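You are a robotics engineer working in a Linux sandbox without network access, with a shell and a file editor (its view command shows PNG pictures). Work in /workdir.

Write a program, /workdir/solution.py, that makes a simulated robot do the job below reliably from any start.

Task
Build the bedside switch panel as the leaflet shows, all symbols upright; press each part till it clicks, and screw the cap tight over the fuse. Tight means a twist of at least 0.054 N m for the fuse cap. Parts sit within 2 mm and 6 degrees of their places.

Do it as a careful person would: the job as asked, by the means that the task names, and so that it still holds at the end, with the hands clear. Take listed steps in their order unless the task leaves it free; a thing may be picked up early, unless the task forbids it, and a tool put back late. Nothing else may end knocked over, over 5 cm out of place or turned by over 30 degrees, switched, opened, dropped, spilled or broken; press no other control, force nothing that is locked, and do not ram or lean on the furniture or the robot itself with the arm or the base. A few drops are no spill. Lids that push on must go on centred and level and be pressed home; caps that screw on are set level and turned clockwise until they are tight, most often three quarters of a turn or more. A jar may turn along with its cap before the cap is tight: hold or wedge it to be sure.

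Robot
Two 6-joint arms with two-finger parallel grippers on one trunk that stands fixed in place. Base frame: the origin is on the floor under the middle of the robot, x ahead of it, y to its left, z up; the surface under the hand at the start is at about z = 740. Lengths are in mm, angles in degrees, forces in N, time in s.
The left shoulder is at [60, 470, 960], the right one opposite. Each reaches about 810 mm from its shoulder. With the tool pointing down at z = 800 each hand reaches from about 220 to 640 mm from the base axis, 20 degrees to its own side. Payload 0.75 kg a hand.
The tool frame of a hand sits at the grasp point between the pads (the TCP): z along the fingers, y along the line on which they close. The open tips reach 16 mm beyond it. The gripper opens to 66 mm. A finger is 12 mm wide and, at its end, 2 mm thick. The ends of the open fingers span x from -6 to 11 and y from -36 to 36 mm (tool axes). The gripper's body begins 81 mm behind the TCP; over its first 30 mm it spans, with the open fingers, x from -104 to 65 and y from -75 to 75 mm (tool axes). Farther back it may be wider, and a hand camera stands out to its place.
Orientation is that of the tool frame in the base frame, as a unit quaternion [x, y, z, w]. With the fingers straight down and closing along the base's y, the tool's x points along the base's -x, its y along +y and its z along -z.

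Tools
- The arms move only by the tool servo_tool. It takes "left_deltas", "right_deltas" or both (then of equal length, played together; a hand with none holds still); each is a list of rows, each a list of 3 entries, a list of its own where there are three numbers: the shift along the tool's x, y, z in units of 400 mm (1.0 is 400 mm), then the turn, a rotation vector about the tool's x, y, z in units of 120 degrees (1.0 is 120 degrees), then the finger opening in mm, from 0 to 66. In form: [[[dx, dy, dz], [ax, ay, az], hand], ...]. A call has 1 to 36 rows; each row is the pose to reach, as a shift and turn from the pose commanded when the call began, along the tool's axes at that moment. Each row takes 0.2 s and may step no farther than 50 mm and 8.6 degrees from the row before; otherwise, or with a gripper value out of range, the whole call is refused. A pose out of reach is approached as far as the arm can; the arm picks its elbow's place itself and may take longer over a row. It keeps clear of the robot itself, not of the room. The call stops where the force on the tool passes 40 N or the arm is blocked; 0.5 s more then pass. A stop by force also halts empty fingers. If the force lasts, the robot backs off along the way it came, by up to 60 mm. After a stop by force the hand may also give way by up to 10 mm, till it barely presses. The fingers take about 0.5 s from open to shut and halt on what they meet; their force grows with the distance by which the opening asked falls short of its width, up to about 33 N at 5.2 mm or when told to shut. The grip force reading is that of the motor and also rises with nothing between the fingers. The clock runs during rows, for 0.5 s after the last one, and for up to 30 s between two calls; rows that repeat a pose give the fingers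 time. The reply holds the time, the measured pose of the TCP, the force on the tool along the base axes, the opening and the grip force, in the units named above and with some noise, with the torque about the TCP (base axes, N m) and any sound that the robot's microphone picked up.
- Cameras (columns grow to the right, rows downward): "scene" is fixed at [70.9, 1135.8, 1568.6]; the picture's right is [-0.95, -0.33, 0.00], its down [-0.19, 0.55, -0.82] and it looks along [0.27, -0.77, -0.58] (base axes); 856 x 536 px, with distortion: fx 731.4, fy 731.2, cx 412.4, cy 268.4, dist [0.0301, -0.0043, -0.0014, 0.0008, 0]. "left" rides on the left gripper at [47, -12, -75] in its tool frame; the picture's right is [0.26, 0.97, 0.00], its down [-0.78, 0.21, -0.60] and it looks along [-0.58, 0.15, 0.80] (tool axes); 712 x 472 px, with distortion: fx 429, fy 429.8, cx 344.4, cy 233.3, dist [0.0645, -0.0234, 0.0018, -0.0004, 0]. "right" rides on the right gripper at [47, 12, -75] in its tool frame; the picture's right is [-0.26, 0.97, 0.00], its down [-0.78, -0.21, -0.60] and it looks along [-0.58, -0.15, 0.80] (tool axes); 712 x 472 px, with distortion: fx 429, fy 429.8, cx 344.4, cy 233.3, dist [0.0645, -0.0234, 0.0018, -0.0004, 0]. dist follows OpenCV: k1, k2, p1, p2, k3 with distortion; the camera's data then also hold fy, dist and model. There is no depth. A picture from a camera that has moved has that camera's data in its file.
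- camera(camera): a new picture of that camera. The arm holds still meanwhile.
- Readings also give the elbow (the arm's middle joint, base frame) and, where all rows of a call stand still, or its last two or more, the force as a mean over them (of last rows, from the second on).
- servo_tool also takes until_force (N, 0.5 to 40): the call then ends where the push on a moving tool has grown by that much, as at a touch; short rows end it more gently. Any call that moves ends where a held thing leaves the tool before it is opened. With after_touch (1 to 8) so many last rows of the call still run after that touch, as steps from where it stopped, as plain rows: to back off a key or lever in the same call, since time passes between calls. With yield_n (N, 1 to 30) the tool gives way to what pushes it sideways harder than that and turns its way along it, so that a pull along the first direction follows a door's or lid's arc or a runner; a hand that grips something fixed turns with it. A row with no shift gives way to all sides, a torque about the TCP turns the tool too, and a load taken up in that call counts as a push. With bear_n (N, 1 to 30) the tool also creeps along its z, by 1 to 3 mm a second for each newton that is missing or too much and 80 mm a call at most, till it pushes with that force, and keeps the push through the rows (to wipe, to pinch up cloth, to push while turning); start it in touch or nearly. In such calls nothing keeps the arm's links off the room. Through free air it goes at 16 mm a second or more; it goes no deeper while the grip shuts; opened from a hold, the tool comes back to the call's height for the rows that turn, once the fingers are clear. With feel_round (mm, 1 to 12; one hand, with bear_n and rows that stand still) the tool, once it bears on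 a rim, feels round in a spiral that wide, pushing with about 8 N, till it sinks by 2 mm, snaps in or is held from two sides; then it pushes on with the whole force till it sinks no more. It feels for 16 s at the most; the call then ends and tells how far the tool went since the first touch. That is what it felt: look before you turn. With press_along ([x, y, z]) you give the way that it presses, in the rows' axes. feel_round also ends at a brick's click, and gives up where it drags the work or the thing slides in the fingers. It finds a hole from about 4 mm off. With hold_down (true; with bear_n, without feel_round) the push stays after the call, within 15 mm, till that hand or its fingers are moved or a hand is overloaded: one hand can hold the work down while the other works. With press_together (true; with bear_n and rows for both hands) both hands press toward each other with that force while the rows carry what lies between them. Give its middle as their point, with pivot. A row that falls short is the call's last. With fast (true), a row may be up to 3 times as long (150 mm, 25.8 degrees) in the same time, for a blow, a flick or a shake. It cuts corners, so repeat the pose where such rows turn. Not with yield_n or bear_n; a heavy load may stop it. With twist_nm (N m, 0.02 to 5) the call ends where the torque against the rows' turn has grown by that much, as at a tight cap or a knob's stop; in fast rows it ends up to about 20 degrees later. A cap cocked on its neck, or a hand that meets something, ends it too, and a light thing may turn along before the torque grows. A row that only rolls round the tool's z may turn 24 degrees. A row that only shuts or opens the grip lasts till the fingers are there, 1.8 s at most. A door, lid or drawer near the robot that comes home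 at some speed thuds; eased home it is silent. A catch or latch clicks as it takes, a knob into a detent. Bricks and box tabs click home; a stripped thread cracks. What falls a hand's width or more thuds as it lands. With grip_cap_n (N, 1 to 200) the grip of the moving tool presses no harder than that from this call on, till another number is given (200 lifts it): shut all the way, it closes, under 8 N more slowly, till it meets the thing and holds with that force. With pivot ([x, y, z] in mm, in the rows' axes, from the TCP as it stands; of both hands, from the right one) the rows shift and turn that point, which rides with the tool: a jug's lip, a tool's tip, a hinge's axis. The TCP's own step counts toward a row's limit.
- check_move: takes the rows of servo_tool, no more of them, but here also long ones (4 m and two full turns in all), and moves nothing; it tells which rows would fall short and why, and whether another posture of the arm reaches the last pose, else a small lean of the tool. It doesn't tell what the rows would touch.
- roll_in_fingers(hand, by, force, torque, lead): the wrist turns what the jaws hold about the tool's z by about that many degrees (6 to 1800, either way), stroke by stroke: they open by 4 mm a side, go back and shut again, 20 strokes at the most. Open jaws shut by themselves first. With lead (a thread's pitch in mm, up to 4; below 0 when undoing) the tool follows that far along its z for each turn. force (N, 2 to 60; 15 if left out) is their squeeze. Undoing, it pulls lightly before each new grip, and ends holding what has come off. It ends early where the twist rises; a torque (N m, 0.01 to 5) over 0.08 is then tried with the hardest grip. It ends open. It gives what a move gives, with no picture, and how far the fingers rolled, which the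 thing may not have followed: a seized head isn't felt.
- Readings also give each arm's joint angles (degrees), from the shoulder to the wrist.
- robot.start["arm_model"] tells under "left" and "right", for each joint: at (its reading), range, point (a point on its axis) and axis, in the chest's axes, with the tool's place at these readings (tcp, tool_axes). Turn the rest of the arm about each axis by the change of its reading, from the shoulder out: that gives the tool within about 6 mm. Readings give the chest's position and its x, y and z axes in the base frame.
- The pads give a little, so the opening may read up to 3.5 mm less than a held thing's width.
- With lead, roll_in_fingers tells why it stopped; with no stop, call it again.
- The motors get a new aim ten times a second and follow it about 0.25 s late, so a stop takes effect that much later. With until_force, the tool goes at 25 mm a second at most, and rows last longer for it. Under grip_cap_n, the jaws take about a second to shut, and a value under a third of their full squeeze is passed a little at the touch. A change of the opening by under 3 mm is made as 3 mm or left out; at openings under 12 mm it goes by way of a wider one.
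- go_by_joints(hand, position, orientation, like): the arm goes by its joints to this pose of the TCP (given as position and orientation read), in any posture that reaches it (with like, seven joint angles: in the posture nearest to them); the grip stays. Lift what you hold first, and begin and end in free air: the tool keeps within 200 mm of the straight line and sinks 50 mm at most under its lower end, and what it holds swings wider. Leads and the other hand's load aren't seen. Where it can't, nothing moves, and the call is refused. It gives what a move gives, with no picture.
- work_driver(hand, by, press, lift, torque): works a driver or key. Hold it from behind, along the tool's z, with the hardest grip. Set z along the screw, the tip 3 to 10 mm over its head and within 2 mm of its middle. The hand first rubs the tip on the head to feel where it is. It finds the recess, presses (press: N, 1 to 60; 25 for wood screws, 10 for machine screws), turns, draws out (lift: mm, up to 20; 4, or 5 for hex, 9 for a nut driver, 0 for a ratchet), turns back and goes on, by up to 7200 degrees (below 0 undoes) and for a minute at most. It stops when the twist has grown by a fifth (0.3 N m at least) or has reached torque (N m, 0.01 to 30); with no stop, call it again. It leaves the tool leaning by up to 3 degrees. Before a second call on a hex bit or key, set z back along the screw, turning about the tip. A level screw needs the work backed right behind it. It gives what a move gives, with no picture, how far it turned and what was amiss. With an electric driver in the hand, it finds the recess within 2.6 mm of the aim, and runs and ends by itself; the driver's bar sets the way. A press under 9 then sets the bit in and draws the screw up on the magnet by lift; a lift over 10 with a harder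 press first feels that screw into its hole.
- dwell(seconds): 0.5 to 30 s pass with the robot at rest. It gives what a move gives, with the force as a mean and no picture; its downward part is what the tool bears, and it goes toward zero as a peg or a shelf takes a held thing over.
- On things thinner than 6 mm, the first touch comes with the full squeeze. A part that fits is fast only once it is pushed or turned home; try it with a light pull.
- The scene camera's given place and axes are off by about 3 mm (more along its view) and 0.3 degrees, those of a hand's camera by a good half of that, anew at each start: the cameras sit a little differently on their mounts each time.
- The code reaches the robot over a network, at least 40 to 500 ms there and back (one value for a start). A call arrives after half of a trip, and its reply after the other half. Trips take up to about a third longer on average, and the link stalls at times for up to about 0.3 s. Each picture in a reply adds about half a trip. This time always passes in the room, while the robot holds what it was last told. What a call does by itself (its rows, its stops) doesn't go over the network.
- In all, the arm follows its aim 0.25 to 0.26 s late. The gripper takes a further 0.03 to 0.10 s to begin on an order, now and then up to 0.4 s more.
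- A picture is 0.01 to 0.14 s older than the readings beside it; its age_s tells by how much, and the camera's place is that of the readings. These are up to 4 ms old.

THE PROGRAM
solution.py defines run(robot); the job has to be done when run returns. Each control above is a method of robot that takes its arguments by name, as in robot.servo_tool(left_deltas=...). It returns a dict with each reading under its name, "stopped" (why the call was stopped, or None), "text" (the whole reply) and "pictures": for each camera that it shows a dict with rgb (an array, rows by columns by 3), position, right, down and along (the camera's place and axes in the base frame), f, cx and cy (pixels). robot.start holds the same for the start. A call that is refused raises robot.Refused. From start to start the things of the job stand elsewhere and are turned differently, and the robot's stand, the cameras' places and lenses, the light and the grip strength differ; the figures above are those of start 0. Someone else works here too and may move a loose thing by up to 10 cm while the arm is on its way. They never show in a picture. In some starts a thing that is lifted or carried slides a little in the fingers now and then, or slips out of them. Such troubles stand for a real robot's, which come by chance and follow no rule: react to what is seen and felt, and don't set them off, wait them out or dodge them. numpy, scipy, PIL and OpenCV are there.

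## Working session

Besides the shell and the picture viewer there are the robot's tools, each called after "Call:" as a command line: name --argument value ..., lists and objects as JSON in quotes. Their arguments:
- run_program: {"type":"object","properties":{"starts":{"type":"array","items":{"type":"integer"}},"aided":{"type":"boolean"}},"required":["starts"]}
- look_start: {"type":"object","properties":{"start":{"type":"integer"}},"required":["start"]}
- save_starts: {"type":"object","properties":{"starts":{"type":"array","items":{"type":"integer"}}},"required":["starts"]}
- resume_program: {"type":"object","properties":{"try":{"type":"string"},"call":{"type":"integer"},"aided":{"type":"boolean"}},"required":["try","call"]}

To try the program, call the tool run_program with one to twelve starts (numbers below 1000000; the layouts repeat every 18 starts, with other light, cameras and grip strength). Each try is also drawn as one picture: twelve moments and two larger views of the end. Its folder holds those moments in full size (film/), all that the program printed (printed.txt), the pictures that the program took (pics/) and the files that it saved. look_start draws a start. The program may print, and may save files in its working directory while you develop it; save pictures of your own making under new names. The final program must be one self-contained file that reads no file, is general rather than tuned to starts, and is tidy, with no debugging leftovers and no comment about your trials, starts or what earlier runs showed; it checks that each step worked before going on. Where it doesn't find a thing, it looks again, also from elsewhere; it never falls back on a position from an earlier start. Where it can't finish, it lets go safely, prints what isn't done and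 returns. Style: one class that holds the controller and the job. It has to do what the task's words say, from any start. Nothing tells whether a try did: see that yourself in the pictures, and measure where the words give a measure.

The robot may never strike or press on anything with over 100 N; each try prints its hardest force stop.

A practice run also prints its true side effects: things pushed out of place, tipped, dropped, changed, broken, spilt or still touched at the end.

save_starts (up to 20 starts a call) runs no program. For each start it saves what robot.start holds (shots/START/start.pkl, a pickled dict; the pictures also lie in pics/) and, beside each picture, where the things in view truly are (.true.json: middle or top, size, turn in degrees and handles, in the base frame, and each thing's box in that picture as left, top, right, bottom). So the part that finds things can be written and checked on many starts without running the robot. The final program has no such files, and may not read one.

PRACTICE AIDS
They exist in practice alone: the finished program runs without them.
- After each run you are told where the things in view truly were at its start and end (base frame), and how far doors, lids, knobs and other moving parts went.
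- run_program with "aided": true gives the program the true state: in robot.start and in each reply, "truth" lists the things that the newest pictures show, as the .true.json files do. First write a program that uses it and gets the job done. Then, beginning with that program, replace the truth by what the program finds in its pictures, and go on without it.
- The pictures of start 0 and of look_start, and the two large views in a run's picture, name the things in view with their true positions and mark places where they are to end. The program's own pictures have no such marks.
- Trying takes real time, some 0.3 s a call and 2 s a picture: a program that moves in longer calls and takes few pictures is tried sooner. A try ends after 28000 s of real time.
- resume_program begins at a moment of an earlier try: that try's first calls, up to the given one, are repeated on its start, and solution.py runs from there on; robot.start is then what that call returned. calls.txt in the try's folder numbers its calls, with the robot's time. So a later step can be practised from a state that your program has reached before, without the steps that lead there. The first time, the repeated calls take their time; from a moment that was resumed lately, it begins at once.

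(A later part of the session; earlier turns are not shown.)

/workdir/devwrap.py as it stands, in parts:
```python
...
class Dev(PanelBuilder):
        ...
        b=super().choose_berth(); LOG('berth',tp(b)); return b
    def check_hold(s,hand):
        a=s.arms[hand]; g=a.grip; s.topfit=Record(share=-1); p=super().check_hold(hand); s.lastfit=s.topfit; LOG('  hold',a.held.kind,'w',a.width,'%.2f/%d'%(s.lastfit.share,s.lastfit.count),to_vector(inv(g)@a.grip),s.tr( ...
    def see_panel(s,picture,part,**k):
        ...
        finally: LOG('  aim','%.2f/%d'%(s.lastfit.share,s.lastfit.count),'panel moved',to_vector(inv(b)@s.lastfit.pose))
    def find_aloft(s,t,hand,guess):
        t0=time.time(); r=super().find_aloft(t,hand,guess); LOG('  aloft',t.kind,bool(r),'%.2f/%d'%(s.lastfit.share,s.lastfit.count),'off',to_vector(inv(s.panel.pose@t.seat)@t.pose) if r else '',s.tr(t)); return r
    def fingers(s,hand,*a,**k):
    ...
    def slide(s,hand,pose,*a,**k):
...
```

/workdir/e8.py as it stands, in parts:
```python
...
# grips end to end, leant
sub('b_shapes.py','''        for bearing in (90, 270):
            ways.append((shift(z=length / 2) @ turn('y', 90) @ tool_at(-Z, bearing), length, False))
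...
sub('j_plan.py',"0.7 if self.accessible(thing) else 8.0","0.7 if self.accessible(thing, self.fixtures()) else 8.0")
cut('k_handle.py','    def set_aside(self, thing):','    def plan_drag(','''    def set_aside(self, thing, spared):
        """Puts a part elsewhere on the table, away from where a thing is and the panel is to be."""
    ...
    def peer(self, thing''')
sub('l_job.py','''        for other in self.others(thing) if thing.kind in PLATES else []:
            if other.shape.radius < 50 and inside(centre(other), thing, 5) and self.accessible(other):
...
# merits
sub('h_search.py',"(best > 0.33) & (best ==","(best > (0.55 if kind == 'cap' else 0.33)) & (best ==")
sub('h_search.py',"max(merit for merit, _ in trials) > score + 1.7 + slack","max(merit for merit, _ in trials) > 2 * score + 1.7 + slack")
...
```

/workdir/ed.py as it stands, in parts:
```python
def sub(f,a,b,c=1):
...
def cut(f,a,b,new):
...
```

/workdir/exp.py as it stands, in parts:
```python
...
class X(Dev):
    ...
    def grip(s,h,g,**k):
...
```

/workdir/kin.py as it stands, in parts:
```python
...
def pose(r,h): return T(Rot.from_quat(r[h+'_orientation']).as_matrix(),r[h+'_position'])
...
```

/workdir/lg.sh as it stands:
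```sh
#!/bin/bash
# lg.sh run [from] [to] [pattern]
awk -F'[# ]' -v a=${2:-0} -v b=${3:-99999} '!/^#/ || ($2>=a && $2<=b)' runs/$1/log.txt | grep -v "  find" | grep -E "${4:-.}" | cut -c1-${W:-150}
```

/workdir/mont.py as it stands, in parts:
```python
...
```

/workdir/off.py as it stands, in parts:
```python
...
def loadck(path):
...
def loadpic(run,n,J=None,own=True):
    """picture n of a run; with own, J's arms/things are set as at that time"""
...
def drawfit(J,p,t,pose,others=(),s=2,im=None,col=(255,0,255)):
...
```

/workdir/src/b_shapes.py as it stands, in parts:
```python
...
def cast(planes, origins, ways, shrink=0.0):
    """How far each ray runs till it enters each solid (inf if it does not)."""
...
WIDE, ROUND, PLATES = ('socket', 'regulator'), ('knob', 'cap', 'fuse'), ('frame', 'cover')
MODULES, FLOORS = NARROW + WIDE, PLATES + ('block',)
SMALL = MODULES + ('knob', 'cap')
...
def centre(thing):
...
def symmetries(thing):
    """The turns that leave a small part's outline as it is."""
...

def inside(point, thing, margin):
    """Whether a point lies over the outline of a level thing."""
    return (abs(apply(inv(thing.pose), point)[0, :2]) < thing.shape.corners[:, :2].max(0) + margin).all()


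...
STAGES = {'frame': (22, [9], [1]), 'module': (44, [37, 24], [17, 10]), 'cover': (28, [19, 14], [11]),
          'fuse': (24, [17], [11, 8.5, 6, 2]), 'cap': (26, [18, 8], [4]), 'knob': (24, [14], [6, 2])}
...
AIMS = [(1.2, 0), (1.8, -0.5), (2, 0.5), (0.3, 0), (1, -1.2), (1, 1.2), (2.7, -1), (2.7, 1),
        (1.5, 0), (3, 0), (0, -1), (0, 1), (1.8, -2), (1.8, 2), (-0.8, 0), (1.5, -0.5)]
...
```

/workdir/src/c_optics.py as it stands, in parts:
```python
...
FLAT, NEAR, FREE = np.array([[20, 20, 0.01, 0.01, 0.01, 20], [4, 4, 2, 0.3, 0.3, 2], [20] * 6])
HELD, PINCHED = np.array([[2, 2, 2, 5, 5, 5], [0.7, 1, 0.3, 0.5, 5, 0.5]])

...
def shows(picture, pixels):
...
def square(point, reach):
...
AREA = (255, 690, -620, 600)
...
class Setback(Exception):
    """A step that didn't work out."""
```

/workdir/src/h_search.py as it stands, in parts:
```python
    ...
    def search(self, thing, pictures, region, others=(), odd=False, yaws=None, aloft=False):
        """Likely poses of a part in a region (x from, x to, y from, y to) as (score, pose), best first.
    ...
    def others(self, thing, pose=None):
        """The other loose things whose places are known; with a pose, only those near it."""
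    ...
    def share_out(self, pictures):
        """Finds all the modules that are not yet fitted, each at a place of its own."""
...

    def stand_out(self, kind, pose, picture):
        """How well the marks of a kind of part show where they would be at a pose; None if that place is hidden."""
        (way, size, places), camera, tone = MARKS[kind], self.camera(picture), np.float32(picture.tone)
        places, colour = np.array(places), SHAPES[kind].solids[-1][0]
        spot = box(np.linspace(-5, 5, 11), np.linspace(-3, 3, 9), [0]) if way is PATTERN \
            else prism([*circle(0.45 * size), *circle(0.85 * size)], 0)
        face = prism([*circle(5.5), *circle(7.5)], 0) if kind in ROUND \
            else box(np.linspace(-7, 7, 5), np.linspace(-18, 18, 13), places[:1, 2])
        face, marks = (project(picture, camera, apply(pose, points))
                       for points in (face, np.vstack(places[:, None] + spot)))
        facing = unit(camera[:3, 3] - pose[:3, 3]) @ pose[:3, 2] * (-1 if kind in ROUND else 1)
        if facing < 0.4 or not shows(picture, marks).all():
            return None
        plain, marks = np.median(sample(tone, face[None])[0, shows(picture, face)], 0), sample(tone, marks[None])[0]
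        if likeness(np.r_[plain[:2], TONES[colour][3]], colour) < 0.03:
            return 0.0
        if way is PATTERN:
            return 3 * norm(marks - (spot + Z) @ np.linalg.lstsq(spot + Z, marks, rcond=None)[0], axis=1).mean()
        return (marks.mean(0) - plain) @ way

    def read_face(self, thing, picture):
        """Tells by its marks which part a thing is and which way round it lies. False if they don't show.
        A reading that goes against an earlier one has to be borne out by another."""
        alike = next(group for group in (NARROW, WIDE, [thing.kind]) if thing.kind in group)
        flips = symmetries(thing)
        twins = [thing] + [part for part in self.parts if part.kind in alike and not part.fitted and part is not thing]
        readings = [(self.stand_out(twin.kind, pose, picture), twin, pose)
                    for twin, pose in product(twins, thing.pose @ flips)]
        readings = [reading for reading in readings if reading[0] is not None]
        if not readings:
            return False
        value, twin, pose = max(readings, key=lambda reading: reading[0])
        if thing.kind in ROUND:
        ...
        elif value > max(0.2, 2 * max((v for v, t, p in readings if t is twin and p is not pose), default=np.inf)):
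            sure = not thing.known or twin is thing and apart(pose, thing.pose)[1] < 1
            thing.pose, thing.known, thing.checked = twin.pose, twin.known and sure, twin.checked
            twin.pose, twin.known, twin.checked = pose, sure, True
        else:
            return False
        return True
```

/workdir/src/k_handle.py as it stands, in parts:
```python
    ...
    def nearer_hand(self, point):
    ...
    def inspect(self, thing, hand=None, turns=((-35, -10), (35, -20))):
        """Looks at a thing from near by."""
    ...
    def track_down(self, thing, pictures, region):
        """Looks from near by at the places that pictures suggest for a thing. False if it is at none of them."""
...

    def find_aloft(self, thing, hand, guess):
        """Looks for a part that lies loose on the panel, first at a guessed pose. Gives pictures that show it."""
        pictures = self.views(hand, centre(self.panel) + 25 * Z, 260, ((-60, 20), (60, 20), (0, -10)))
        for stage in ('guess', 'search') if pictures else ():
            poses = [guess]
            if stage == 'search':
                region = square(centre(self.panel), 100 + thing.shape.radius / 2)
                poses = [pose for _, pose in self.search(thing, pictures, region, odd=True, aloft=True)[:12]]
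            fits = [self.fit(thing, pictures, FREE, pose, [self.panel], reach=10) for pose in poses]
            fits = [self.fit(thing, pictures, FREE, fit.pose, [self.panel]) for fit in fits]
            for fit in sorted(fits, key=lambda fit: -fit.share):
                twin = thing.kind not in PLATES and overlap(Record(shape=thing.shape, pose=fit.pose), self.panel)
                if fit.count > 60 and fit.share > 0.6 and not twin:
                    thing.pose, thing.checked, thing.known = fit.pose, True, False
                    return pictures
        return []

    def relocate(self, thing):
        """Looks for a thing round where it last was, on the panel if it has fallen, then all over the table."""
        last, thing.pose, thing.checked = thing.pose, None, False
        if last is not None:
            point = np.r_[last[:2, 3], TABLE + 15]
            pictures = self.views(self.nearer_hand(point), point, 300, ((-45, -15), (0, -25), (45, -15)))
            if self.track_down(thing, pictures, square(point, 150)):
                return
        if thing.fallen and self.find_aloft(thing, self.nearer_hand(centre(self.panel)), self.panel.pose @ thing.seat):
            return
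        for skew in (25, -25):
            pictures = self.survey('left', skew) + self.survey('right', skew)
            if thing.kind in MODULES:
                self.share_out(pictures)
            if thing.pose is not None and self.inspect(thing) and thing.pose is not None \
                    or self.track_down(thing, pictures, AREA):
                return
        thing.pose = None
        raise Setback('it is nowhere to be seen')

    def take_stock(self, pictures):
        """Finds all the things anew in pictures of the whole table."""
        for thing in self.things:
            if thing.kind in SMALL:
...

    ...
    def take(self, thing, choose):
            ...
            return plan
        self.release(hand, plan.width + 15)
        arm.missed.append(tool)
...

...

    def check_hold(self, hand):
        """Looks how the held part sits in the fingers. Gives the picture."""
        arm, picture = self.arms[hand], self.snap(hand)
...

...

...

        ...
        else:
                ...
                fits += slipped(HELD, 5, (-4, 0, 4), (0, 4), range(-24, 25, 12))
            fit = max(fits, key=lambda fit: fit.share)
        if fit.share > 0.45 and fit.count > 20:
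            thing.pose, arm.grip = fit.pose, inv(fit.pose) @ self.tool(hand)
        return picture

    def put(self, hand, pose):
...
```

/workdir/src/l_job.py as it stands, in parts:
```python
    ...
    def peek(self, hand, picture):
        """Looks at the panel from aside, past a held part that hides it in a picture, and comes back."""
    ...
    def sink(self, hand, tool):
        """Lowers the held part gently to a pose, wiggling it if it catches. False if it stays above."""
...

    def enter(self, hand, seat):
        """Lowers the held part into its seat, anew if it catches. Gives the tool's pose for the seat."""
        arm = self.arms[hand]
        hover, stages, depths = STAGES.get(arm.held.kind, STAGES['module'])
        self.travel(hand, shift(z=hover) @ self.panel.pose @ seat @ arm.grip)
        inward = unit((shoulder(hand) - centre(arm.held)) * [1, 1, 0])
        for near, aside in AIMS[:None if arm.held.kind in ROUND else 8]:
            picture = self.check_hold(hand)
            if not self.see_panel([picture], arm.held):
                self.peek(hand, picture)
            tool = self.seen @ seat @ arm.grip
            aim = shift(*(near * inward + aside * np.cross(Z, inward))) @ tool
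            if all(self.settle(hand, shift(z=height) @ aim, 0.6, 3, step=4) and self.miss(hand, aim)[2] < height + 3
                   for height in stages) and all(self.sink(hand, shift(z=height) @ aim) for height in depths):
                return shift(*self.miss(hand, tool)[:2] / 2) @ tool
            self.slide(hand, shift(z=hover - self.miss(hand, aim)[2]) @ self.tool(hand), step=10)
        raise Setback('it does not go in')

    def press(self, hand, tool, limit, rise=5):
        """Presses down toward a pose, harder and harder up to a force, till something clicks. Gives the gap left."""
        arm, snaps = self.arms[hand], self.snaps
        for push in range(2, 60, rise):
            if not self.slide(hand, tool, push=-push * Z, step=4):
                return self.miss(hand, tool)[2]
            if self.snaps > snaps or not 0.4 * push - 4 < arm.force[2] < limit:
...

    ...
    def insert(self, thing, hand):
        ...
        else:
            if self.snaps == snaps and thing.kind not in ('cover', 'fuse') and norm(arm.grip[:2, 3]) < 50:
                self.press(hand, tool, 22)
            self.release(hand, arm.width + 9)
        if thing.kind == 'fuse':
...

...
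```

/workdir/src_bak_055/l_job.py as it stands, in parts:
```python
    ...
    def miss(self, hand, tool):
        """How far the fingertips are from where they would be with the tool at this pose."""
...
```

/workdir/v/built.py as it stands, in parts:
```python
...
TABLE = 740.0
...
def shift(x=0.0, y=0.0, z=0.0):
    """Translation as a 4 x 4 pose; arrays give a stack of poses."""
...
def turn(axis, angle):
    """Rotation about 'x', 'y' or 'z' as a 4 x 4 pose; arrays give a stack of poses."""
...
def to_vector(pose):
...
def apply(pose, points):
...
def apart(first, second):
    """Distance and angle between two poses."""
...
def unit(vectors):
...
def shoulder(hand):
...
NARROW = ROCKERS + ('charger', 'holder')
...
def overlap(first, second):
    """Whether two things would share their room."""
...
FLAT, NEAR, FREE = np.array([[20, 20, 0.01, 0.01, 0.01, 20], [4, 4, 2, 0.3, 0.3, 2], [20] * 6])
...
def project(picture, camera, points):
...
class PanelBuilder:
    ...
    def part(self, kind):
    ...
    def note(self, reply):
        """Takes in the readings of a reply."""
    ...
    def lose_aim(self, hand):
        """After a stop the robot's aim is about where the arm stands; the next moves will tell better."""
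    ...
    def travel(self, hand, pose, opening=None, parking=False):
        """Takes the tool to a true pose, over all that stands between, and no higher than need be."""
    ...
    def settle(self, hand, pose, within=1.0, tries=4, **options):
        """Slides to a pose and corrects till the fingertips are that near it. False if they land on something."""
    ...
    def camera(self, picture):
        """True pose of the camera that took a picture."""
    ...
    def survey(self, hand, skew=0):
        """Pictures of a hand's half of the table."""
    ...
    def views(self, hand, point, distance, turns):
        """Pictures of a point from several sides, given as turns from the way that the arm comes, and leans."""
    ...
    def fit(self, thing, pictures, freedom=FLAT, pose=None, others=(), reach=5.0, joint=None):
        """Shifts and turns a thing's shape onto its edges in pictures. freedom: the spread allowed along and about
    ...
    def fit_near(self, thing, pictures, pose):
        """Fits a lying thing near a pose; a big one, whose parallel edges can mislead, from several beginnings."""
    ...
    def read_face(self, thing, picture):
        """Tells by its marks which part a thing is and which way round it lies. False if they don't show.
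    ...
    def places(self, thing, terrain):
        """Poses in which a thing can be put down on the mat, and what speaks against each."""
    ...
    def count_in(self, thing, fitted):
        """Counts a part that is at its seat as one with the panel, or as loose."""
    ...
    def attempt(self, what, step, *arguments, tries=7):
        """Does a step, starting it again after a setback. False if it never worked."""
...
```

```bash
cd /workdir && cat > an44.py <<'E'
from off import *
run='074_start45'
J=loadck(run+'/ck_442.pkl'); shape=J.panel.shape
J2,p0=loadpic(run,478); ps=[p0]+[loadpic(run,n,J2,False)[1] for n in (480,482)]
J2.panel.shape=shape
t=J2.part('socket'); guess=J2.panel.pose@t.seat
print([x for x in p0.truth if 'socket' in x['name']])
t0=time.time()
poses=[guess@shift(z=z)@turn(a,g) for z in (8,16) for a,g in (('x',0),('x',12),('x',-12),('y',12),('y',-12))]
fits=[J2.fit(t,ps,FREE,p,[J2.panel],reach=10) for p in poses]
fits=[J2.fit(t,ps,FREE,f.pose,[J2.panel]) for f in fits]
print(time.time()-t0)
for f in fits: print('%.2f %d'%(f.share,f.count),to_vector(inv(guess)@f.pose),overlap(Record(shape=t.shape,pose=f.pose),J2.panel))
b=max(fits,key=lambda f:f.share)
ims=[]
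for p in ps:
    im=drawfit(J2,p,t,b.pose,[J2.panel]); c=np.int32(project(p,J2.camera(p),apply(b.pose,t.shape.middle))[0]*2)
    im=cv2.copyMakeBorder(im,200,200,200,200,0); ims.append(im[c[1]:c[1]+400,c[0]:c[0]+400])
cv2.imwrite('v/m.png',np.hstack(ims))
E
python3 an44.py
```

```text
[{'name': 'socket module', 'centre': [324.0, 63.0, 804.0], 'size': [45.0, 45.0, 31.0], 'yaw': -89.0, 'tilt': 29, 'foot_top_z': [779.0, 828.0]}]
1.0161077976226807
0.50 255 [-5.78 -1.34  6.68 -2.15 16.24 -1.47] False
0.41 257 [-5.75  0.3   8.46  4.78 16.78 -1.83] False
0.50 255 [-5.79 -1.3   6.68 -2.07 16.25 -1.41] False
0.81 321 [-9.86 -1.94 13.35  0.05 28.61 -0.24] False
0.37 302 [  8.93  -0.13  13.24   1.19 -36.47  -0.01] False
0.80 309 [-9.93 -1.94 13.43  0.04 28.78 -0.23] False
0.64 298 [-8.3  -3.06 14.12 -1.64 26.04 -0.77] False
0.36 308 [ -4.39  -7.5   17.23 -10.62  19.26  -1.4 ] False
0.81 321 [-9.86 -1.93 13.35  0.05 28.61 -0.23] False
0.29 322 [  9.24   0.2   15.46   7.08 -32.49 -11.54] False
```

View /workdir/v/m.png

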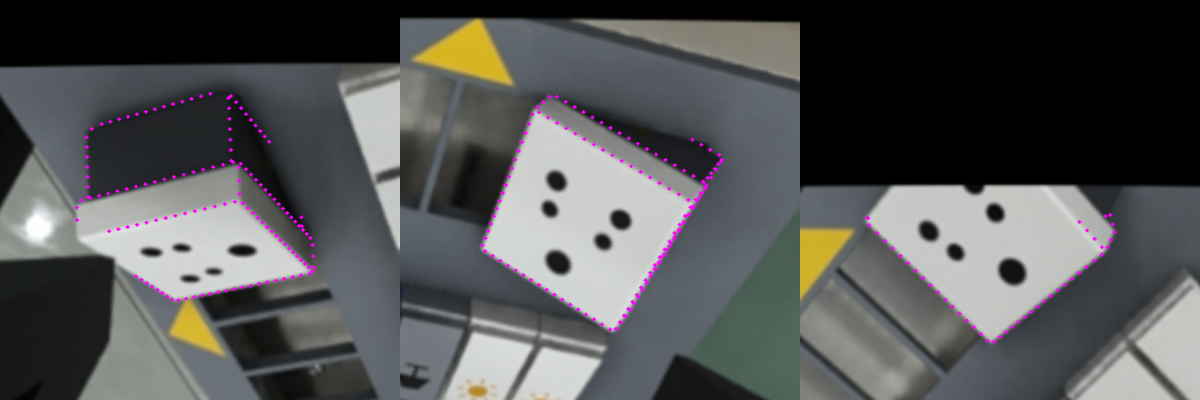

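```bash
cd /workdir && cat > e1.py <<'E'
from ed import *
# 1 hidden faces
sub('h_search.py','''    def stand_out(self, kind, pose, picture):''','''    def stand_out(self, kind, pose, picture, others):''')
sub('h_search.py','''        face, marks = (project(picture, camera, apply(pose, points))
                       for points in (face, np.vstack(places[:, None] + spot)))
        facing = unit(camera[:3, 3] - pose[:3, 3]) @ pose[:3, 2] * (-1 if kind in ROUND else 1)
        if facing < 0.4 or not shows(picture, marks).all():
            return None
''','''        face, marks = apply(pose, face), apply(pose, np.vstack(places[:, None] + spot))
        facing = unit(camera[:3, 3] - pose[:3, 3]) @ pose[:3, 2] * (-1 if kind in ROUND else 1)
        hidden = any(hides(other, marks, camera[:3, 3]).any() or hides(other, face, camera[:3, 3]).mean() > 0.3
                     for other in others)
        face, marks = project(picture, camera, face), project(picture, camera, marks)
        if facing < 0.4 or hidden or not shows(picture, marks).all():
            return None
''')
sub('h_search.py','''        flips = symmetries(thing)
        twins = [thing] + [part for part in self.parts if part.kind in alike and not part.fitted and part is not thing]
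        readings = [(self.stand_out(twin.kind, pose, picture), twin, pose)
''','''        flips, others = symmetries(thing), [other for other in self.others(thing, thing.pose) if other.kind in SMALL]
        twins = sorted((part for part in self.parts if part.kind in alike and not part.fitted or part is thing),
                       key=lambda part: (part is not thing, part.known))
        readings = [(self.stand_out(twin.kind, pose, picture, others), twin, pose)
''')
sub('h_search.py','''            sure = not thing.known or twin is thing and apart(pose, thing.pose)[1] < 1
''','''            sure = not (thing.known or twin.known) or twin is thing and apart(pose, thing.pose)[1] < 1
''')
sub('b_shapes.py','''def inside(point, thing, margin):''','''def hides(thing, points, eye):
    """Which of some points a thing hides from an eye."""
    points, eye = apply(inv(thing.pose), points), apply(inv(thing.pose), eye)
    return np.isfinite(cast(thing.shape.planes, points, unit(eye - points))).any(1)


def inside(point, thing, margin):''')
# 2a
sub('c_optics.py','''HELD, PINCHED = np.array([[2, 2, 2, 5, 5, 5], [0.7, 1, 0.3, 0.5, 5, 0.5]])''',
'''HELD, SNUG, PINCHED = np.array([[2, 2, 2, 5, 5, 5], [2, 2, 2, 0.3, 0.3, 3], [0.7, 1, 0.3, 0.5, 5, 0.5]])''')
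sub('k_handle.py','''    def check_hold(self, hand):
        """Looks how the held part sits in the fingers. Gives the picture."""''','''    def check_hold(self, hand, taken=None):
        """Looks how the held part sits in the fingers. Gives the picture. Edges seen at a grazing angle can feign
        a tilt, so with the grip given as it was taken, a small part counts as tilted only if that is plain to see."""''')
sub('k_handle.py','''            fit = max(fits, key=lambda fit: fit.share)
        if fit.share > 0.45 and fit.count > 20:''','''            fit = max(fits, key=lambda fit: fit.share)
            if taken is not None and thing.kind in SMALL:
                snug = self.fit(thing, [picture], SNUG, self.tool(hand) @ inv(taken), reach=7, joint=pads)
                fit = snug if snug.share > max(0.45, fit.share - 0.25) else fit
        if fit.share > 0.45 and fit.count > 20:''')
# 2b
cut('l_job.py','    def enter(self, hand, seat):','    def press(self, hand, tool','''    def enter(self, hand, seat):
        """Lowers the held part into its seat, anew if it catches, and presses it in if the grip is fit for that.
        Gives the tool's pose for the seat."""
        arm, snaps = self.arms[hand], self.snaps
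        kind, taken = arm.held.kind, arm.grip
        hover, stages, depths = STAGES.get(kind, STAGES['module'])
        firm = kind not in ('cover', 'fuse', 'cap') and norm(taken[:2, 3]) < 50
        self.travel(hand, shift(z=hover) @ self.panel.pose @ seat @ taken)
        inward = unit((shoulder(hand) - centre(arm.held)) * [1, 1, 0])
        for count, (near, aside) in enumerate(AIMS[:None if kind in ROUND else 8]):
            picture = self.check_hold(hand, None if count % 3 == 2 else taken)
            if not self.see_panel([picture], arm.held):
                self.peek(hand, picture)
            tool = self.seen @ seat @ arm.grip
            aim = shift(*(near * inward + aside * np.cross(Z, inward))) @ tool
            if all(self.settle(hand, shift(z=height) @ aim, 0.6, 3, step=4) and self.miss(hand, aim)[2] < height + 3
                   for height in stages) and all(self.sink(hand, shift(z=height) @ aim) for height in depths):
                tool = shift(*self.miss(hand, tool)[:2] / 2) @ tool
                if not firm or self.snaps > snaps or self.press(hand, tool, 22) < 5 or self.snaps > snaps:
                    return tool
            self.slide(hand, shift(z=hover - self.miss(hand, aim)[2]) @ self.tool(hand), step=10)
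        raise Setback('it does not go in')

''')
sub('l_job.py','''            if self.snaps == snaps and thing.kind not in ('cover', 'fuse') and norm(arm.grip[:2, 3]) < 50:
                self.press(hand, tool, 22)
            self.release''','''            self.release''')
# 2c
cut('k_handle.py','    def find_aloft(','    def take_stock(','''    def find_aloft(self, thing, hand, guess):
        """Looks for a part that lies loose on the panel, first at a guessed pose; a module may stick there, raised
        and cocked. Gives pictures that show it."""
        turns, middle = ((-60, 20), (60, 20), (0, -10)), centre(self.panel) + 25 * Z
        near = thing.kind not in PLATES and inside(guess[:3, 3], self.panel, 0)
        pictures = self.views(hand, *((apply(guess, thing.shape.middle)[0], 200) if near else (middle, 260)), turns)
        for stage in ('guess', 'search') if pictures else ():
            poses = [guess]
            if stage == 'search':
                pictures += self.views(hand, middle, 300, turns * near)
                region = square(middle, 100 + thing.shape.radius / 2)
                poses = [pose for _, pose in self.search(thing, pictures, region, odd=True, aloft=True)[:12]]
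            elif thing.kind in MODULES:
                poses += [guess @ shift(z=z) @ turn(axis, tilt) for z, axis, tilt in product((8, 16), 'xy', (-12, 12))]
            fits = [self.fit(thing, pictures, FREE, pose, [self.panel], reach=10) for pose in poses]
            fits = [self.fit(thing, pictures, FREE, fit.pose, [self.panel]) for fit in fits]
            for fit in sorted(fits, key=lambda fit: -fit.share):
                twin = thing.kind not in PLATES and overlap(Record(shape=thing.shape, pose=fit.pose), self.panel)
                if fit.count > 60 and fit.share > 0.6 and not twin:
                    thing.pose, thing.checked, thing.known = fit.pose, True, False
                    return pictures
        return []

    def relocate(self, thing):
        """Looks for a thing round where it last was, on the panel if it has fallen, then all over the table."""
        last, thing.pose, thing.checked = thing.pose, None, False
        over = last is not None and thing.fallen and inside(last[:3, 3], self.panel, 0)
        if over and self.find_aloft(thing, self.nearer_hand(last[:3, 3]), self.panel.pose @ thing.seat):
            return
        if last is not None:
            point = np.r_[last[:2, 3], TABLE + 15]
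            pictures = self.views(self.nearer_hand(point), point, 300, ((-45, -15), (0, -25), (45, -15)))
            if self.track_down(thing, pictures, square(point, 150)):
                return
        if thing.fallen and self.find_aloft(thing, self.nearer_hand(centre(self.panel)), self.panel.pose @ thing.seat):
            return
        for skew in (25, -25):
            pictures = self.survey('left', skew) + self.survey('right', skew)
            if thing.kind in MODULES:
                self.share_out(pictures)
            if thing.pose is not None and self.inspect(thing) and thing.pose is not None \\
                    or self.track_down(thing, pictures, AREA):
                return
        thing.pose = None
        raise Setback('it is nowhere to be seen')

''')
E
python3 e1.py; sed -i 's/def check_hold(s,hand):/def check_hold(s,hand,*k):/; s/p=super().check_hold(hand);/p=super().check_hold(hand,*k);/' devwrap.py; cat src/i_map.py src/g_calibrate.py; W=170 ./lg.sh 074_start45 490 700 | head -50
```

```text
    # ------------------------------------------------------------ free room and reach

    def find_brim(self, pictures):
        """Where, on the left, the green mat gives way to the pale table beside it."""
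        xs = np.arange(*AREA[:2], 10)
        mat = np.max([self.flatten(p, p.likes('mat') * p.mask, xs, MAP_Y, 0) > 0.3 for p in pictures], 0)
        return MAP_Y[mat.mean(0) > 0.3].max() - 25

    def carve(self, pictures, blocked=()):
        """Lowers the bound on the height of unknown things wherever a picture sees past it to the table.
        Things on the next table can look like table, so there it comes all the way down only round blocked parts."""
        known, near = self.others(None), spread(stamp(blocked), 60) > 0
        for picture in pictures:
            hidden, white = cv2.dilate(self.covered(picture, known), np.ones((9, 9))), picture.likes('white') > 0.2
            mat = fill(np.maximum(hidden, picture.likes('mat') > 0.3), 5) * picture.mask
            table, bare = (fill(np.maximum(image, white), 15) * picture.mask for image in (mat, hidden))
            self.mat |= (self.flatten(picture, mat, MAP_X, MAP_Y, 0) > 0.5) & (MAP_Y < self.brim + 45)
            for height in range(0, 80, 8):
                on_mat, on_table, on_bare = (self.flatten(picture, image, MAP_X, MAP_Y, height) > 0.5
                                             for image in (mat, table, bare))
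                free = on_mat | on_table & (MAP_Y > self.brim)
                free &= (MAP_Y < self.brim + 55) | (height > 45) | near & on_bare
                self.clutter[free] = np.minimum(self.clutter[free], height)
        self.clutter[:(self.mat.mean(1) > 0.3).argmax() + 4] = 0  # the table ends where the mat does
        self.clutter = ndimage.grey_opening(self.clutter, 5)  # a speck is no thing

    def strays(self, hand):
        """Looks whether something lies in the base's lane that is not known to be there."""
        seen, free = np.zeros((2, *self.lane.shape))
        for picture in self.views(hand, self.berth[:3, 3], 340, ((-40, -10), (40, -10))):
            mask = picture.mask * (1 - cv2.dilate(self.covered(picture, self.others(None)), np.ones((21, 21))))
            seen += self.flatten(picture, mask, MAP_X, MAP_Y, 0)
            free += self.flatten(picture, mask * (likeness(picture.tone, 'mat', 1) > 0.2), MAP_X, MAP_Y, 0)
        odd = (seen > 0.9) & (free < 0.3) & self.lane & (self.mat.mean(1) > 0.3)[:, None]
        return ndimage.binary_erosion(odd, np.ones((5, 5))).any()

    def terrain(self, without=None, among=None):
        """Maps of how high things stand: as they are, and spread by a finger's and by a hand's margin.
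        Of the known things they hold all but one, or those given."""
        leaflet = np.float32(np.clip(2.5 * (MAP_X - 750), 0, 300))[:, None]
        heights = np.maximum(np.maximum(self.clutter, leaflet), stamp(self.others(without) if among is None else among))
        return Record(heights=heights, near=spread(heights, 5), wide=spread(heights, 20))

    def room(self, hand, poses):
        """By about how many degrees the arm stays within its bounds at these poses; below zero where it can't."""
        q = self.angles(hand, poses)
        room = np.minimum(q - JOINT_RANGE[0], JOINT_RANGE[1] - q).min(-1)
        for barred in self.arms[hand].barred:
            room = np.minimum(room, np.nan_to_num(abs(q - barred).max(-1), nan=99) - 7)
        return np.nan_to_num(np.minimum(room, (body_gap(hand, forward(hand, q)) - 14) / 1.5), nan=-99)

    def effort(self, hand, poses, openings=None, terrain=None, margin=0.0):
        """How awkward each tool pose is for an arm: inf if it is out of reach or, given a terrain, blocked."""
        lean = np.degrees(np.arccos(np.clip(-poses[..., 2, 2], -1, 1)))
        cost = np.where(lean < 50, (lean / 70) ** 2, np.inf)
        if terrain:
            for opening in np.unique(openings):
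                some = np.isfinite(cost) & (openings == opening)
                body = lowest(poses[some], BODY_POINTS, terrain.wide) - margin
                tight, near = (lowest(poses[some], finger_points(opening), heights) - margin
                               for heights in (terrain.heights, terrain.near))
                cost[some] += np.where((body > 6) & (tight > 1), np.exp(-body.clip(0) / 12) + 0.6 * (near < 1), np.inf)
        some = np.isfinite(cost)
        room = np.minimum(self.room(hand, poses[some]), self.room(hand, shift(z=50) @ poses[some]) + 3)
        cost[some] += np.where(room > 2, 1.5 * np.exp(-room.clip(0) / 9), np.inf)
        return cost

    # ------------------------------------------------------------ calibration

    def sight(self, picture, thing, pose):
        """How a big part lies before a camera, if its edges show that well."""
        fit = self.fit(thing, [picture], FREE, pose, reach=7)
        fit = self.fit(thing, [picture], FREE, fit.pose, reach=2.5)
        if fit.share < 0.5 or fit.count < 0.2 * len(thing.shape.points):
            return []
        spread = 4 * inv(fit.stiff + 1e-3 * np.eye(6)) + np.diag([0.3] * 3 + [0.07] * 3) ** 2
        return [Record(hand=picture.hand, q=picture.q, thing=thing, seen=inv(self.camera(picture)) @ fit.pose,
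                       weight=inv(np.linalg.cholesky(spread)))]

    def calibrate(self, sightings):
        """Sets the arms' errors and the big parts' places so that the sightings agree. Gives each one's misfit."""
        things = list({id(sighting.thing): sighting.thing for sighting in sightings}.values())
        count = 2 * len(ERROR_SPREAD)

        def misfits(values):
            for arm, errors in zip(self.arms.values(), values[:count].reshape(2, -1)):
                arm.errors = errors * ERROR_SPREAD
            for thing, (x, y, yaw) in zip(things, values[count:].reshape(-1, 3)):
                thing.pose = shift(x, y, TABLE) @ turn('z', yaw)
            seen = np.array([self.camera(s) @ s.seen for s in sightings])
            held = np.array([s.thing.pose for s in sightings])
            gaps = np.c_[(seen - held)[:, :3, 3], to_vector(seen @ inv(held))[:, 3:]]
            gaps = np.einsum('nij,nj->ni', [s.weight for s in sightings], gaps)
            sizes = norm(gaps, axis=1, keepdims=True) + 1e-6
            return np.r_[(gaps * np.sqrt(np.log1p((sizes / limit) ** 2)) * limit / sizes).ravel(), values[:count]]

        values = np.concatenate([arm.errors / ERROR_SPREAD for arm in self.arms.values()]
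                                + [[*thing.pose[:2, 3], heading(thing.pose)] for thing in things])
        for limit in (30, 4):
            values = least_squares(misfits, values, method='lm', ftol=1e-3).x
        return norm(misfits(values)[:-count].reshape(-1, 6), axis=1)

    def calibrate_by(self, pictures, things, rough=False):
        """Calibrates on the big parts in these pictures; rough if the cameras may still be degrees off.
        Gives the sightings that agree and their share."""
        sightings = []
        for picture, thing in product(pictures, things):
            if len(self.seen_edges(picture, self.camera(picture), thing, thing.pose)) > 0.2 * len(thing.shape.points):
                poses = [thing.pose]
                if rough:
                    yaws = heading(thing.pose) + np.arange(-9, 10, 3)
                    poses = [pose for _, pose in self.search(thing, [picture], square(centre(thing), 50), yaws=yaws)]
                sightings += self.sight(picture, thing, poses[0]) if poses else []
        if not sightings:
            raise Setback('the big parts are not to be seen')
        misfits = self.calibrate(sightings + self.sightings)
        good = [sighting for sighting, misfit in zip(sightings, misfits) if misfit < 4]
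        return good, len(good) / len(sightings)

    def keep(self, sightings):
        """Keeps sightings for later calibrations, each tied to its part as that lies now."""
        places = {id(sighting.thing): Record(pose=sighting.thing.pose) for sighting in sightings}
        for sighting in sightings:
            sighting.thing = places[id(sighting.thing)]
        self.sightings += sightings

#531   observe socket False 0.32/230 [445.2 -582.1 -0.0] y-91.0 t0.0  moved 0.0 0.0 | true holder d=[-55.8 -334.1 4.4] y79 t86 z739.0
#535   observe socket False 0.36/230 [445.2 -582.1 -0.0] y-91.0 t0.0  moved 0.0 0.0 | true holder d=[-55.8 -334.1 4.4] y79 t86 z739.0
#539   observe socket False 0.40/292 [540.5 -561.6 0.0] y0.5 t0.0  moved 0.0 0.0 | true holder d=[39.5 -313.6 4.4] y79 t86 z739.0
#543   observe socket False 0.33/240 [618.8 -561.0 0.0] y-1.9 t0.0  moved 0.0 0.0 | true holder d=[117.8 -313.0 4.4] y79 t86 z739.0
#547   observe socket False 0.24/337 [266.4 -464.9 0.0] y0.9 t0.0  moved 0.0 0.0 | true cap d=[-55.6 -304.9 6.4] y-77 t0 z740.0
#597   observe socket False 0.38/291 [537.5 -561.9 -0.0] y1.0 t0.0  moved 0.0 0.0 | true holder d=[36.5 -313.9 4.4] y79 t86 z739.0
#601   observe socket False 0.38/336 [537.5 -561.9 -0.0] y1.0 t0.0  moved 0.0 0.0 | true holder d=[36.5 -313.9 4.4] y79 t86 z739.0
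#605   observe socket False 0.31/288 [618.2 -561.5 -0.0] y-1.4 t0.0  moved 0.0 0.0 | true holder d=[117.2 -313.5 4.4] y79 t86 z739.0
#605 !! SETBACK <run_path>.Setback: it is nowhere to be seen
#612   aloft socket False 0.52/230 off  
#661   observe socket False 0.33/230 [444.9 -582.0 -0.0] y-90.6 t0.0  moved 0.0 0.0 | true holder d=[-56.1 -334.0 4.4] y79 t86 z739.0
#665   observe socket False 0.33/215 [444.9 -582.0 -0.0] y-90.6 t0.0  moved 0.0 0.0 | true holder d=[-56.1 -334.0 4.4] y79 t86 z739.0
#669   observe socket False 0.42/292 [540.2 -561.7 0.0] y0.5 t0.0  moved 0.0 0.0 | true holder d=[39.2 -313.7 4.4] y79 t86 z739.0
#673   observe socket False 0.31/242 [618.2 -561.1 0.0] y-1.7 t0.0  moved 0.0 0.0 | true holder d=[117.2 -313.1 4.4] y79 t86 z739.0
#677   observe socket False 0.25/338 [265.7 -463.9 0.0] y2.6 t0.0  moved 0.0 0.0 | true cap d=[-56.3 -303.9 6.4] y-77 t0 z740.0
```

```bash
cd /workdir && cat src/j_plan.py
```

```text
    # ------------------------------------------------------------ planning

    def site(self):
        """The pose at which the panel is built up."""
        return self.panel.pose if self.berth is None else self.berth

    def seats(self, thing, panel):
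        """The poses in which a part sits right on the panel."""
        spins = {'cover': (0, 180)}.get(thing.kind, range(0, 360, 15) if thing.kind in ROUND else (0,))
        return panel[..., None, :, :] @ thing.seat @ turn('z', np.array(spins))

    def fitting_efforts(self, thing, ways, panel):
        """The effort of fitting a part, for each hand and grip."""
        poses = self.seats(thing, panel)[..., None, :, :] @ ways.poses[ways.fits]
        efforts = np.full((2, *panel.shape[:-2], len(ways.fits)), np.inf)
        efforts[..., ways.fits] = [2 * self.effort(hand, poses).min(-2) for hand in SIDE]
        return efforts + ways.hidden

    def grip_efforts(self, thing, ways, poses, terrain):
        """The effort of taking or leaving a thing at each pose, for each hand and grip."""
        tools = poses[:, None] @ ways.poses
        level = abs(tools[..., 2, 1]) < 0.2
        openings = np.broadcast_to(np.minimum(ways.widths + 15, 66), level.shape)
        efforts = np.full((2, *level.shape), np.inf)
        efforts[:, level] = [1 + self.effort(hand, tools[level], openings[level], terrain) for hand in SIDE]
        off_centre, endwise = norm(ways.poses[:, :2, 3], axis=-1) / 40, abs(ways.poses[:, 2, 1]) > 0.9
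        return efforts + off_centre * (thing.kind in PLATES) + 1.5 * endwise * (thing.kind in MODULES)

    def accessible(self, thing, among=None):
        """Whether some grip on a part is free, with all other things about or just these."""
        terrain = self.terrain(thing, among)
        return np.isfinite(self.grip_efforts(thing, grips(thing.kind), facing_up(thing)[None], terrain)).any()

    def fixtures(self):
        """The things that are never set aside."""
        return [thing for thing in self.others(None) if thing.kind not in SMALL + PLATES]

    def hindrance(self, thing):
        """A part that keeps the fingers from another and can itself be taken, if there is one."""
        among = self.fixtures()
        near = [other for other in self.others(thing) if other.kind in SMALL + PLATES]
        near.sort(key=lambda other: (other.kind in SMALL, -norm(centre(other) - centre(thing))))
        for other in near if self.accessible(thing, [t for t in among if t is not thing]) else []:
            if self.accessible(thing, [t for t in (*among, other) if t is not thing]):
                among.append(other)
            elif self.accessible(other):
                return other
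        return None

    def poised(self, tools):
        """What speaks for each hand and grip: that the hand hovers over it already, and has not missed with it."""
        def near(pose, distance, angle):
            return np.less(np.transpose(apart(pose, tools)), (distance, angle)).all(-1)

        return np.array([0.4 * near(self.tool(hand), 150, 25) - 1.5 * sum(near(tool, 8, 8) for tool in arm.missed)
                         for hand, arm in self.arms.items()])

    def places(self, thing, terrain):
        """Poses in which a thing can be put down on the mat, and what speaks against each."""
        blocked = (terrain.heights > 0) | ~self.mat | self.lane
        gaps = ndimage.distance_transform_edt(~blocked) * 2.5
        spots = np.array(list(product(np.arange(280, 660, 15), np.arange(-590, 600, 15), [TABLE])))
        spots = spots[gaps[cells(spots)] > np.ptp(thing.shape.corners, axis=0)[:2].min() / 2 + 12]
        detour = (norm(spots - centre(thing), axis=1) + 0.5 * norm(spots - self.site()[:3, 3], axis=1)) / 600
        detour += 0.6 * np.exp(-(gaps[cells(spots)] - thing.shape.radius).clip(0) / 15)
        chosen, noise = [], np.random.default_rng(self.setbacks).uniform(0, 0.1 * self.setbacks, len(spots))
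        for index in np.argsort(detour + noise):
            if len(chosen) < 50 and all(norm(spots[index] - spots[k]) > 14 + len(chosen) for k in chosen):
                chosen.append(index)
        tilts = [0] + {'knob': [-90, 90], 'cap': [-90, 90]}.get(thing.kind, [-86, 86] * (thing.kind in MODULES))
        turns = np.array([turn('z', yaw) @ resting(thing.shape, turn('y', tilt))
                          for yaw in range(0, 360, 20) for tilt in tilts])
        poses = (shift(*spots[chosen].T)[:, None] @ turns).reshape(-1, 4, 4)
        free = gaps[cells(apply(poses, foot_points(thing.shape)))].min(-1) > 10
        free &= np.greater(np.transpose(apart(thing.pose, poses)), (20, 15)).any(1)
        rolls = (abs(poses[:, 2, 2]) < 0.5) * (1.0 if thing.kind in ROUND else 0.1)
        return poses[free], (np.repeat(detour[chosen], len(turns)) + rolls)[free]

    def plan(self, thing, aside=()):
        """The next grip on a part, and where to put it down with it (None: it can be fitted with that grip).
        aside: room that the part has to make, as things."""
        ways, terrain, thing.pose = grips(thing.kind), self.terrain(thing), facing_up(thing)
        taking = self.grip_efforts(thing, ways, thing.pose[None], terrain)[:, 0] - self.poised(thing.pose @ ways.poses)
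        taking += np.random.default_rng(self.setbacks).uniform(0, 0.4 * self.setbacks, taking.shape)
        holding = self.fitting_efforts(thing, ways, self.site())
        total, spot = taking + holding, None
        if aside or total.min() > 3.2:
            terrain = self.terrain(among=[*self.others(thing), *aside])
            poses, drawback = self.places(thing, terrain)
            efforts = np.concatenate([self.grip_efforts(thing, ways, some, terrain)
                                      for some in np.array_split(poses, 12)], 1)
            for _ in range(6):
                onward = efforts + (drawback + (efforts + holding[:, None]).min((0, 2)).clip(max=30))[:, None]
                holding = np.minimum(holding, onward.min(1, initial=np.inf))
            if len(poses) and (aside or (taking + onward.min(1)).min() < total.min()):
                total, spot = taking + onward.min(1), poses[onward.argmin(1)]
        if not np.isfinite(total.min()) or aside and spot is None:
            self.blocked = thing
            raise Setback('there is no way to take it')
        side, way = np.unravel_index(total.argmin(), total.shape)
        return Record(hand=list(SIDE)[side], grip=ways.poses[way], width=ways.widths[way],
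                      spot=None if spot is None else spot[side, way])

    def crossings(self, poses, blocked):
        """How many points round the foot of the base lie on the blocked part of a map, at each pose."""
        foot = self.panel.shape.points[self.panel.shape.points[:, 2] < 1] * [1.08, 1.1, 1]
        return blocked[cells(apply(poses, foot))].sum(-1)

    def floors(self):
        """Map of the loose plates and the fuse's block."""
        return stamp([thing for thing in self.others(None) if thing.kind in FLOORS]) > 0

    def berth_efforts(self, berths):
        """The effort of fitting all parts with the base at each of these poses."""
        cost = np.zeros(len(berths))
        for thing in [thing for thing in self.parts if not thing.fitted]:
            ways = grips(thing.kind)
            ways.fits &= thing.kind not in ROUND or abs(ways.poses[:, 1, 1] - 1) < 1e-6
            ways.fits &= norm(ways.poses[:, :2, 3], axis=-1) < 50
            efforts = self.fitting_efforts(thing, ways, berths).min(-1)
            right = int(thing.kind == 'fuse' or thing.pose is not None and thing.pose[1, 3] < 0)
            cost += np.minimum(efforts[right], efforts[1 - right] + (30 if thing.kind in ('fuse', *PLATES) else 2.5))
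        return cost

    def choose_berth(self):
        """A place for the base at which both arms reach all seats, with little in the way."""
        turned = wrap(-90 - heading(self.panel.pose)) * np.array([0, 0.5, 1])
        berths = np.array([shift(x, y, TABLE) @ turn('z', heading(self.panel.pose) + angle)
                           for x, y, angle in product(range(350, 460, 15), range(-60, 140, 15), turned)])
        distance, angle = apart(self.panel.pose, berths)
        cost = self.berth_efforts(berths) + distance / 150 + angle / 40
        fixed = (self.clutter > 8) | ~self.mat | self.floors()
        small = [thing for thing in self.others(None) if thing.kind in SMALL]
        places = np.array([centre(thing) for thing in small]).reshape(-1, 3)
        bother = np.array([0.7 if self.accessible(thing, self.fixtures()) else 8.0 for thing in small])
        for index in np.nonzero(np.isfinite(cost))[0]:
            way = np.array([between(self.panel.pose, berths[index], share) for share in np.linspace(0.2, 1, 5)])
            swept = (abs(apply(inv(way), places)[..., :2]) < (140, 118)).all(-1).any(0)
            cost[index] += 0.7 * self.crossings(way, fixed).sum() + bother[swept].sum()
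        return berths[cost.argmin()]
```

```bash
cd /workdir && cat > an45.py <<'E'
from off import *
for n in (451,515):
    J,p=loadpic('074_start42',n)
    t=J.part('charger')
    print(n,[(x.kind,centre(x).round(),x.known) for x in J.parts if x.pose is not None and not x.fitted and x.kind in NARROW])
    t.pose=J.fit_near(t,[p],t.pose).pose
    print(J.read_face(t,p),[(x.kind,centre(x).round(),x.known) for x in J.parts if x.pose is not None and not x.fitted and x.kind in NARROW])
E
python3 an45.py; cat mk.py; ls runs/074_start45/*.pkl | tr '\n' ' '; cat s1.py; W=150 ./lg.sh 074_start42 440 460
```

```text
451 [('charger', array([ 306., -166.,  751.]), False), ('privacy', array([460., 310., 751.]), True), ('housekeeping', array([ 280., -199.,  757.]), True), ('holder', array([ 415., -259.,  751.]), False)]
False [('charger', array([ 306., -166.,  751.]), False), ('privacy', array([460., 310., 751.]), True), ('housekeeping', array([ 280., -199.,  757.]), True), ('holder', array([ 415., -259.,  751.]), False)]
515 [('charger', array([ 306., -166.,  751.]), False), ('privacy', array([459., 309., 751.]), False), ('housekeeping', array([ 280., -199.,  757.]), False), ('holder', array([ 415., -259.,  751.]), False)]
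False [('charger', array([ 306., -166.,  751.]), False), ('privacy', array([459., 309., 751.]), False), ('housekeeping', array([ 280., -199.,  757.]), False), ('holder', array([ 415., -259.,  751.]), False)]
"mk.py final | mk.py dev [stop=..] [resume=..] [script=file] [max=n]"
import sys,glob
src=''.join(open(f).read() for f in sorted(glob.glob('/workdir/src/*.py')))
if sys.argv[1]=='dev':
    o=dict(a.split('=') for a in sys.argv[2:])
    src+='\n'+open('/workdir/devwrap.py').read()+'\nSTOP_AT=%r; RESUME=%r; MAX_SETBACKS=%s; SCRIPT=None\n'%(o.get('stop'),o.get('resume'),o.get('max',6))+(open(o['script']).read() if 'script' in o else '')
compile(src,'solution.py','exec'); open('/workdir/solution.py','w').write(src); print(len(src.split('\n')),'lines')
runs/074_start45/ck_0.pkl runs/074_start45/ck_103.pkl runs/074_start45/ck_117.pkl runs/074_start45/ck_131.pkl runs/074_start45/ck_145.pkl runs/074_start45/ck_160.pkl runs/074_start45/ck_178.pkl runs/074_start45/ck_212.pkl runs/074_start45/ck_221.pkl runs/074_start45/ck_254.pkl runs/074_start45/ck_262.pkl runs/074_start45/ck_282.pkl runs/074_start45/ck_295.pkl runs/074_start45/ck_308.pkl runs/074_start45/ck_315.pkl runs/074_start45/ck_332.pkl runs/074_start45/ck_344.pkl runs/074_start45/ck_351.pkl runs/074_start45/ck_379.pkl runs/074_start45/ck_385.pkl runs/074_start45/ck_414.pkl runs/074_start45/ck_420.pkl runs/074_start45/ck_436.pkl runs/074_start45/ck_442.pkl runs/074_start45/ck_743.pkl runs/074_start45/ck_75.pkl runs/074_start45/ck_767.pkl runs/074_start45/ck_787.pkl runs/074_start45/ck_871.pkl runs/074_start45/ck_88.pkl runs/074_start45/ck_895.pkl runs/074_start45/ck_917.pkl SLIDES=25
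def SCRIPT(J):
    t=J.part('frame')
    for k in range(3):
        J.setbacks=k
        try:
            plan=J.take(t,lambda:J.plan(t)); LOG('took',plan.grip[:3,3]); J.release(plan.hand,plan.width+15)
        except Setback as e: LOG('SET',e)
#449   observe charger True 0.63/223 [318.9 -157.7 9.5] y34.7 t86.0  moved 0.3 0.2 | true charger d=[3.2 0.5 -0.5] y34 t86 z739.0
#449   plan charger right lean 0 q [52.0 28.0 113.0 -2.0 40.0 14.0] -> [452.3 -171.7 9.5] y120.0 t86.0 1.9s
#451   observe charger True 0.62/87 [280.1 -199.5 0.0] y-40.0 t0.0 known moved 57.7 108.9 | true housekeeping d=[3.1 -0.5 -2.6] y-40 t0 z740.0
#451   plan charger right lean 10 q [46.0 22.0 121.0 13.0 40.0 -111.0] -> None 0.0s
#453   observe charger False 0.44/94 [280.1 -199.5 0.0] y-40.0 t0.0 known moved 0.0 0.0 | true housekeeping d=[3.1 -0.5 -2.6] y-40 t0 z740.0
```

```bash
cd /workdir && cat > s1.py <<'E'
def SCRIPT(J):
    SPY.n=466
    for a in J.arms.values(): a.held=None
    J.note(SPY.start)
    for h,a in J.arms.items(): J.lose_aim(h); a.opening=0 if a.width<5 else 66
    t=J.part('socket'); J.count_in(t,False); J.snaps=6
    J.attempt('socket',J.install,t)
E
python3 mk.py dev resume=074_start45/ck_442.pkl script=s1.py max=5
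```

```text
2234 lines
```

Call:
resume_program --try "074_start45" --call 466 --aided true

```text
start 45: the program ran to its end; ended at 872 s after 37 calls; force stops 0; side effects: none; picture: runs/075_start45/film.png
truly, at the start (base frame, mm): switch panel base middle [601.0, 118.0, 766.0], turned -84.0 degrees; fuse middle [432.0, -238.0, 756.0], turned -92.0 degrees; grid frame middle [613.0, 367.0, 745.0], turned 84.0 degrees; light switch middle [436.0, 296.0, 751.0], turned 26.0 degrees; light switch middle [347.0, 8.0, 751.0], turned -107.0 degrees; lamp switch middle [474.0, 376.0, 751.0], turned 86.0 degrees; cooling switch middle [464.0, -100.0, 751.0], turned -17.0 degrees; fan regulator middle [445.0, 32.0, 761.0], turned -90.0 degrees; socket module middle [320.0, 404.0, 755.0], turned -20.0 degrees; charger module middle [457.0, 116.0, 751.0], turned -97.0 degrees; privacy switch middle [401.0, 428.0, 751.0], turned 49.0 degrees; housekeeping switch middle [422.0, 210.0, 751.0], turned -96.0 degrees; fuse holder middle [375.0, -77.0, 751.0], turned 171.0 degrees; fuse cap middle [528.0, -35.0, 749.0], turned -179.0 degrees; cover plate middle [609.0, -174.0, 745.0], turned -76.0 degrees; regulator knob middle [370.0, -169.0, 747.0], turned 106.0 degrees
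truly, at the end (base frame, mm): switch panel base middle [360.0, 19.0, 766.0], turned -89.0 degrees; fuse middle [432.0, -238.0, 756.0], turned -92.0 degrees; grid frame middle [360.0, 19.0, 793.0], turned -89.0 degrees; light switch middle [395.0, 54.0, 795.0], turned -89.0 degrees; light switch middle [394.0, 76.0, 795.0], turned -89.0 degrees; lamp switch middle [395.0, 31.0, 795.0], turned -89.0 degrees; cooling switch middle [396.0, 9.0, 795.0], turned -89.0 degrees; fan regulator middle [396.0, -25.0, 798.0], turned -89.0 degrees; socket module middle [325.0, 64.0, 793.0], turned -89.0 degrees; charger module middle [369.0, 337.0, 751.0], turned -120.0 degrees; privacy switch middle [401.0, 428.0, 751.0], turned 49.0 degrees; housekeeping switch middle [352.0, 210.0, 758.0], turned 97.0 degrees; fuse holder middle [501.0, -248.0, 751.0], turned 79.0 degrees; fuse cap middle [322.0, -160.0, 749.0], turned -77.0 degrees; cover plate middle [609.0, -174.0, 745.0], turned -76.0 degrees; regulator knob middle [370.0, -169.0, 747.0], turned 106.0 degrees
```

```bash
cd /workdir && cp -r src src_bak_076 && python3 mk.py dev max=14
```

```text
2227 lines
```

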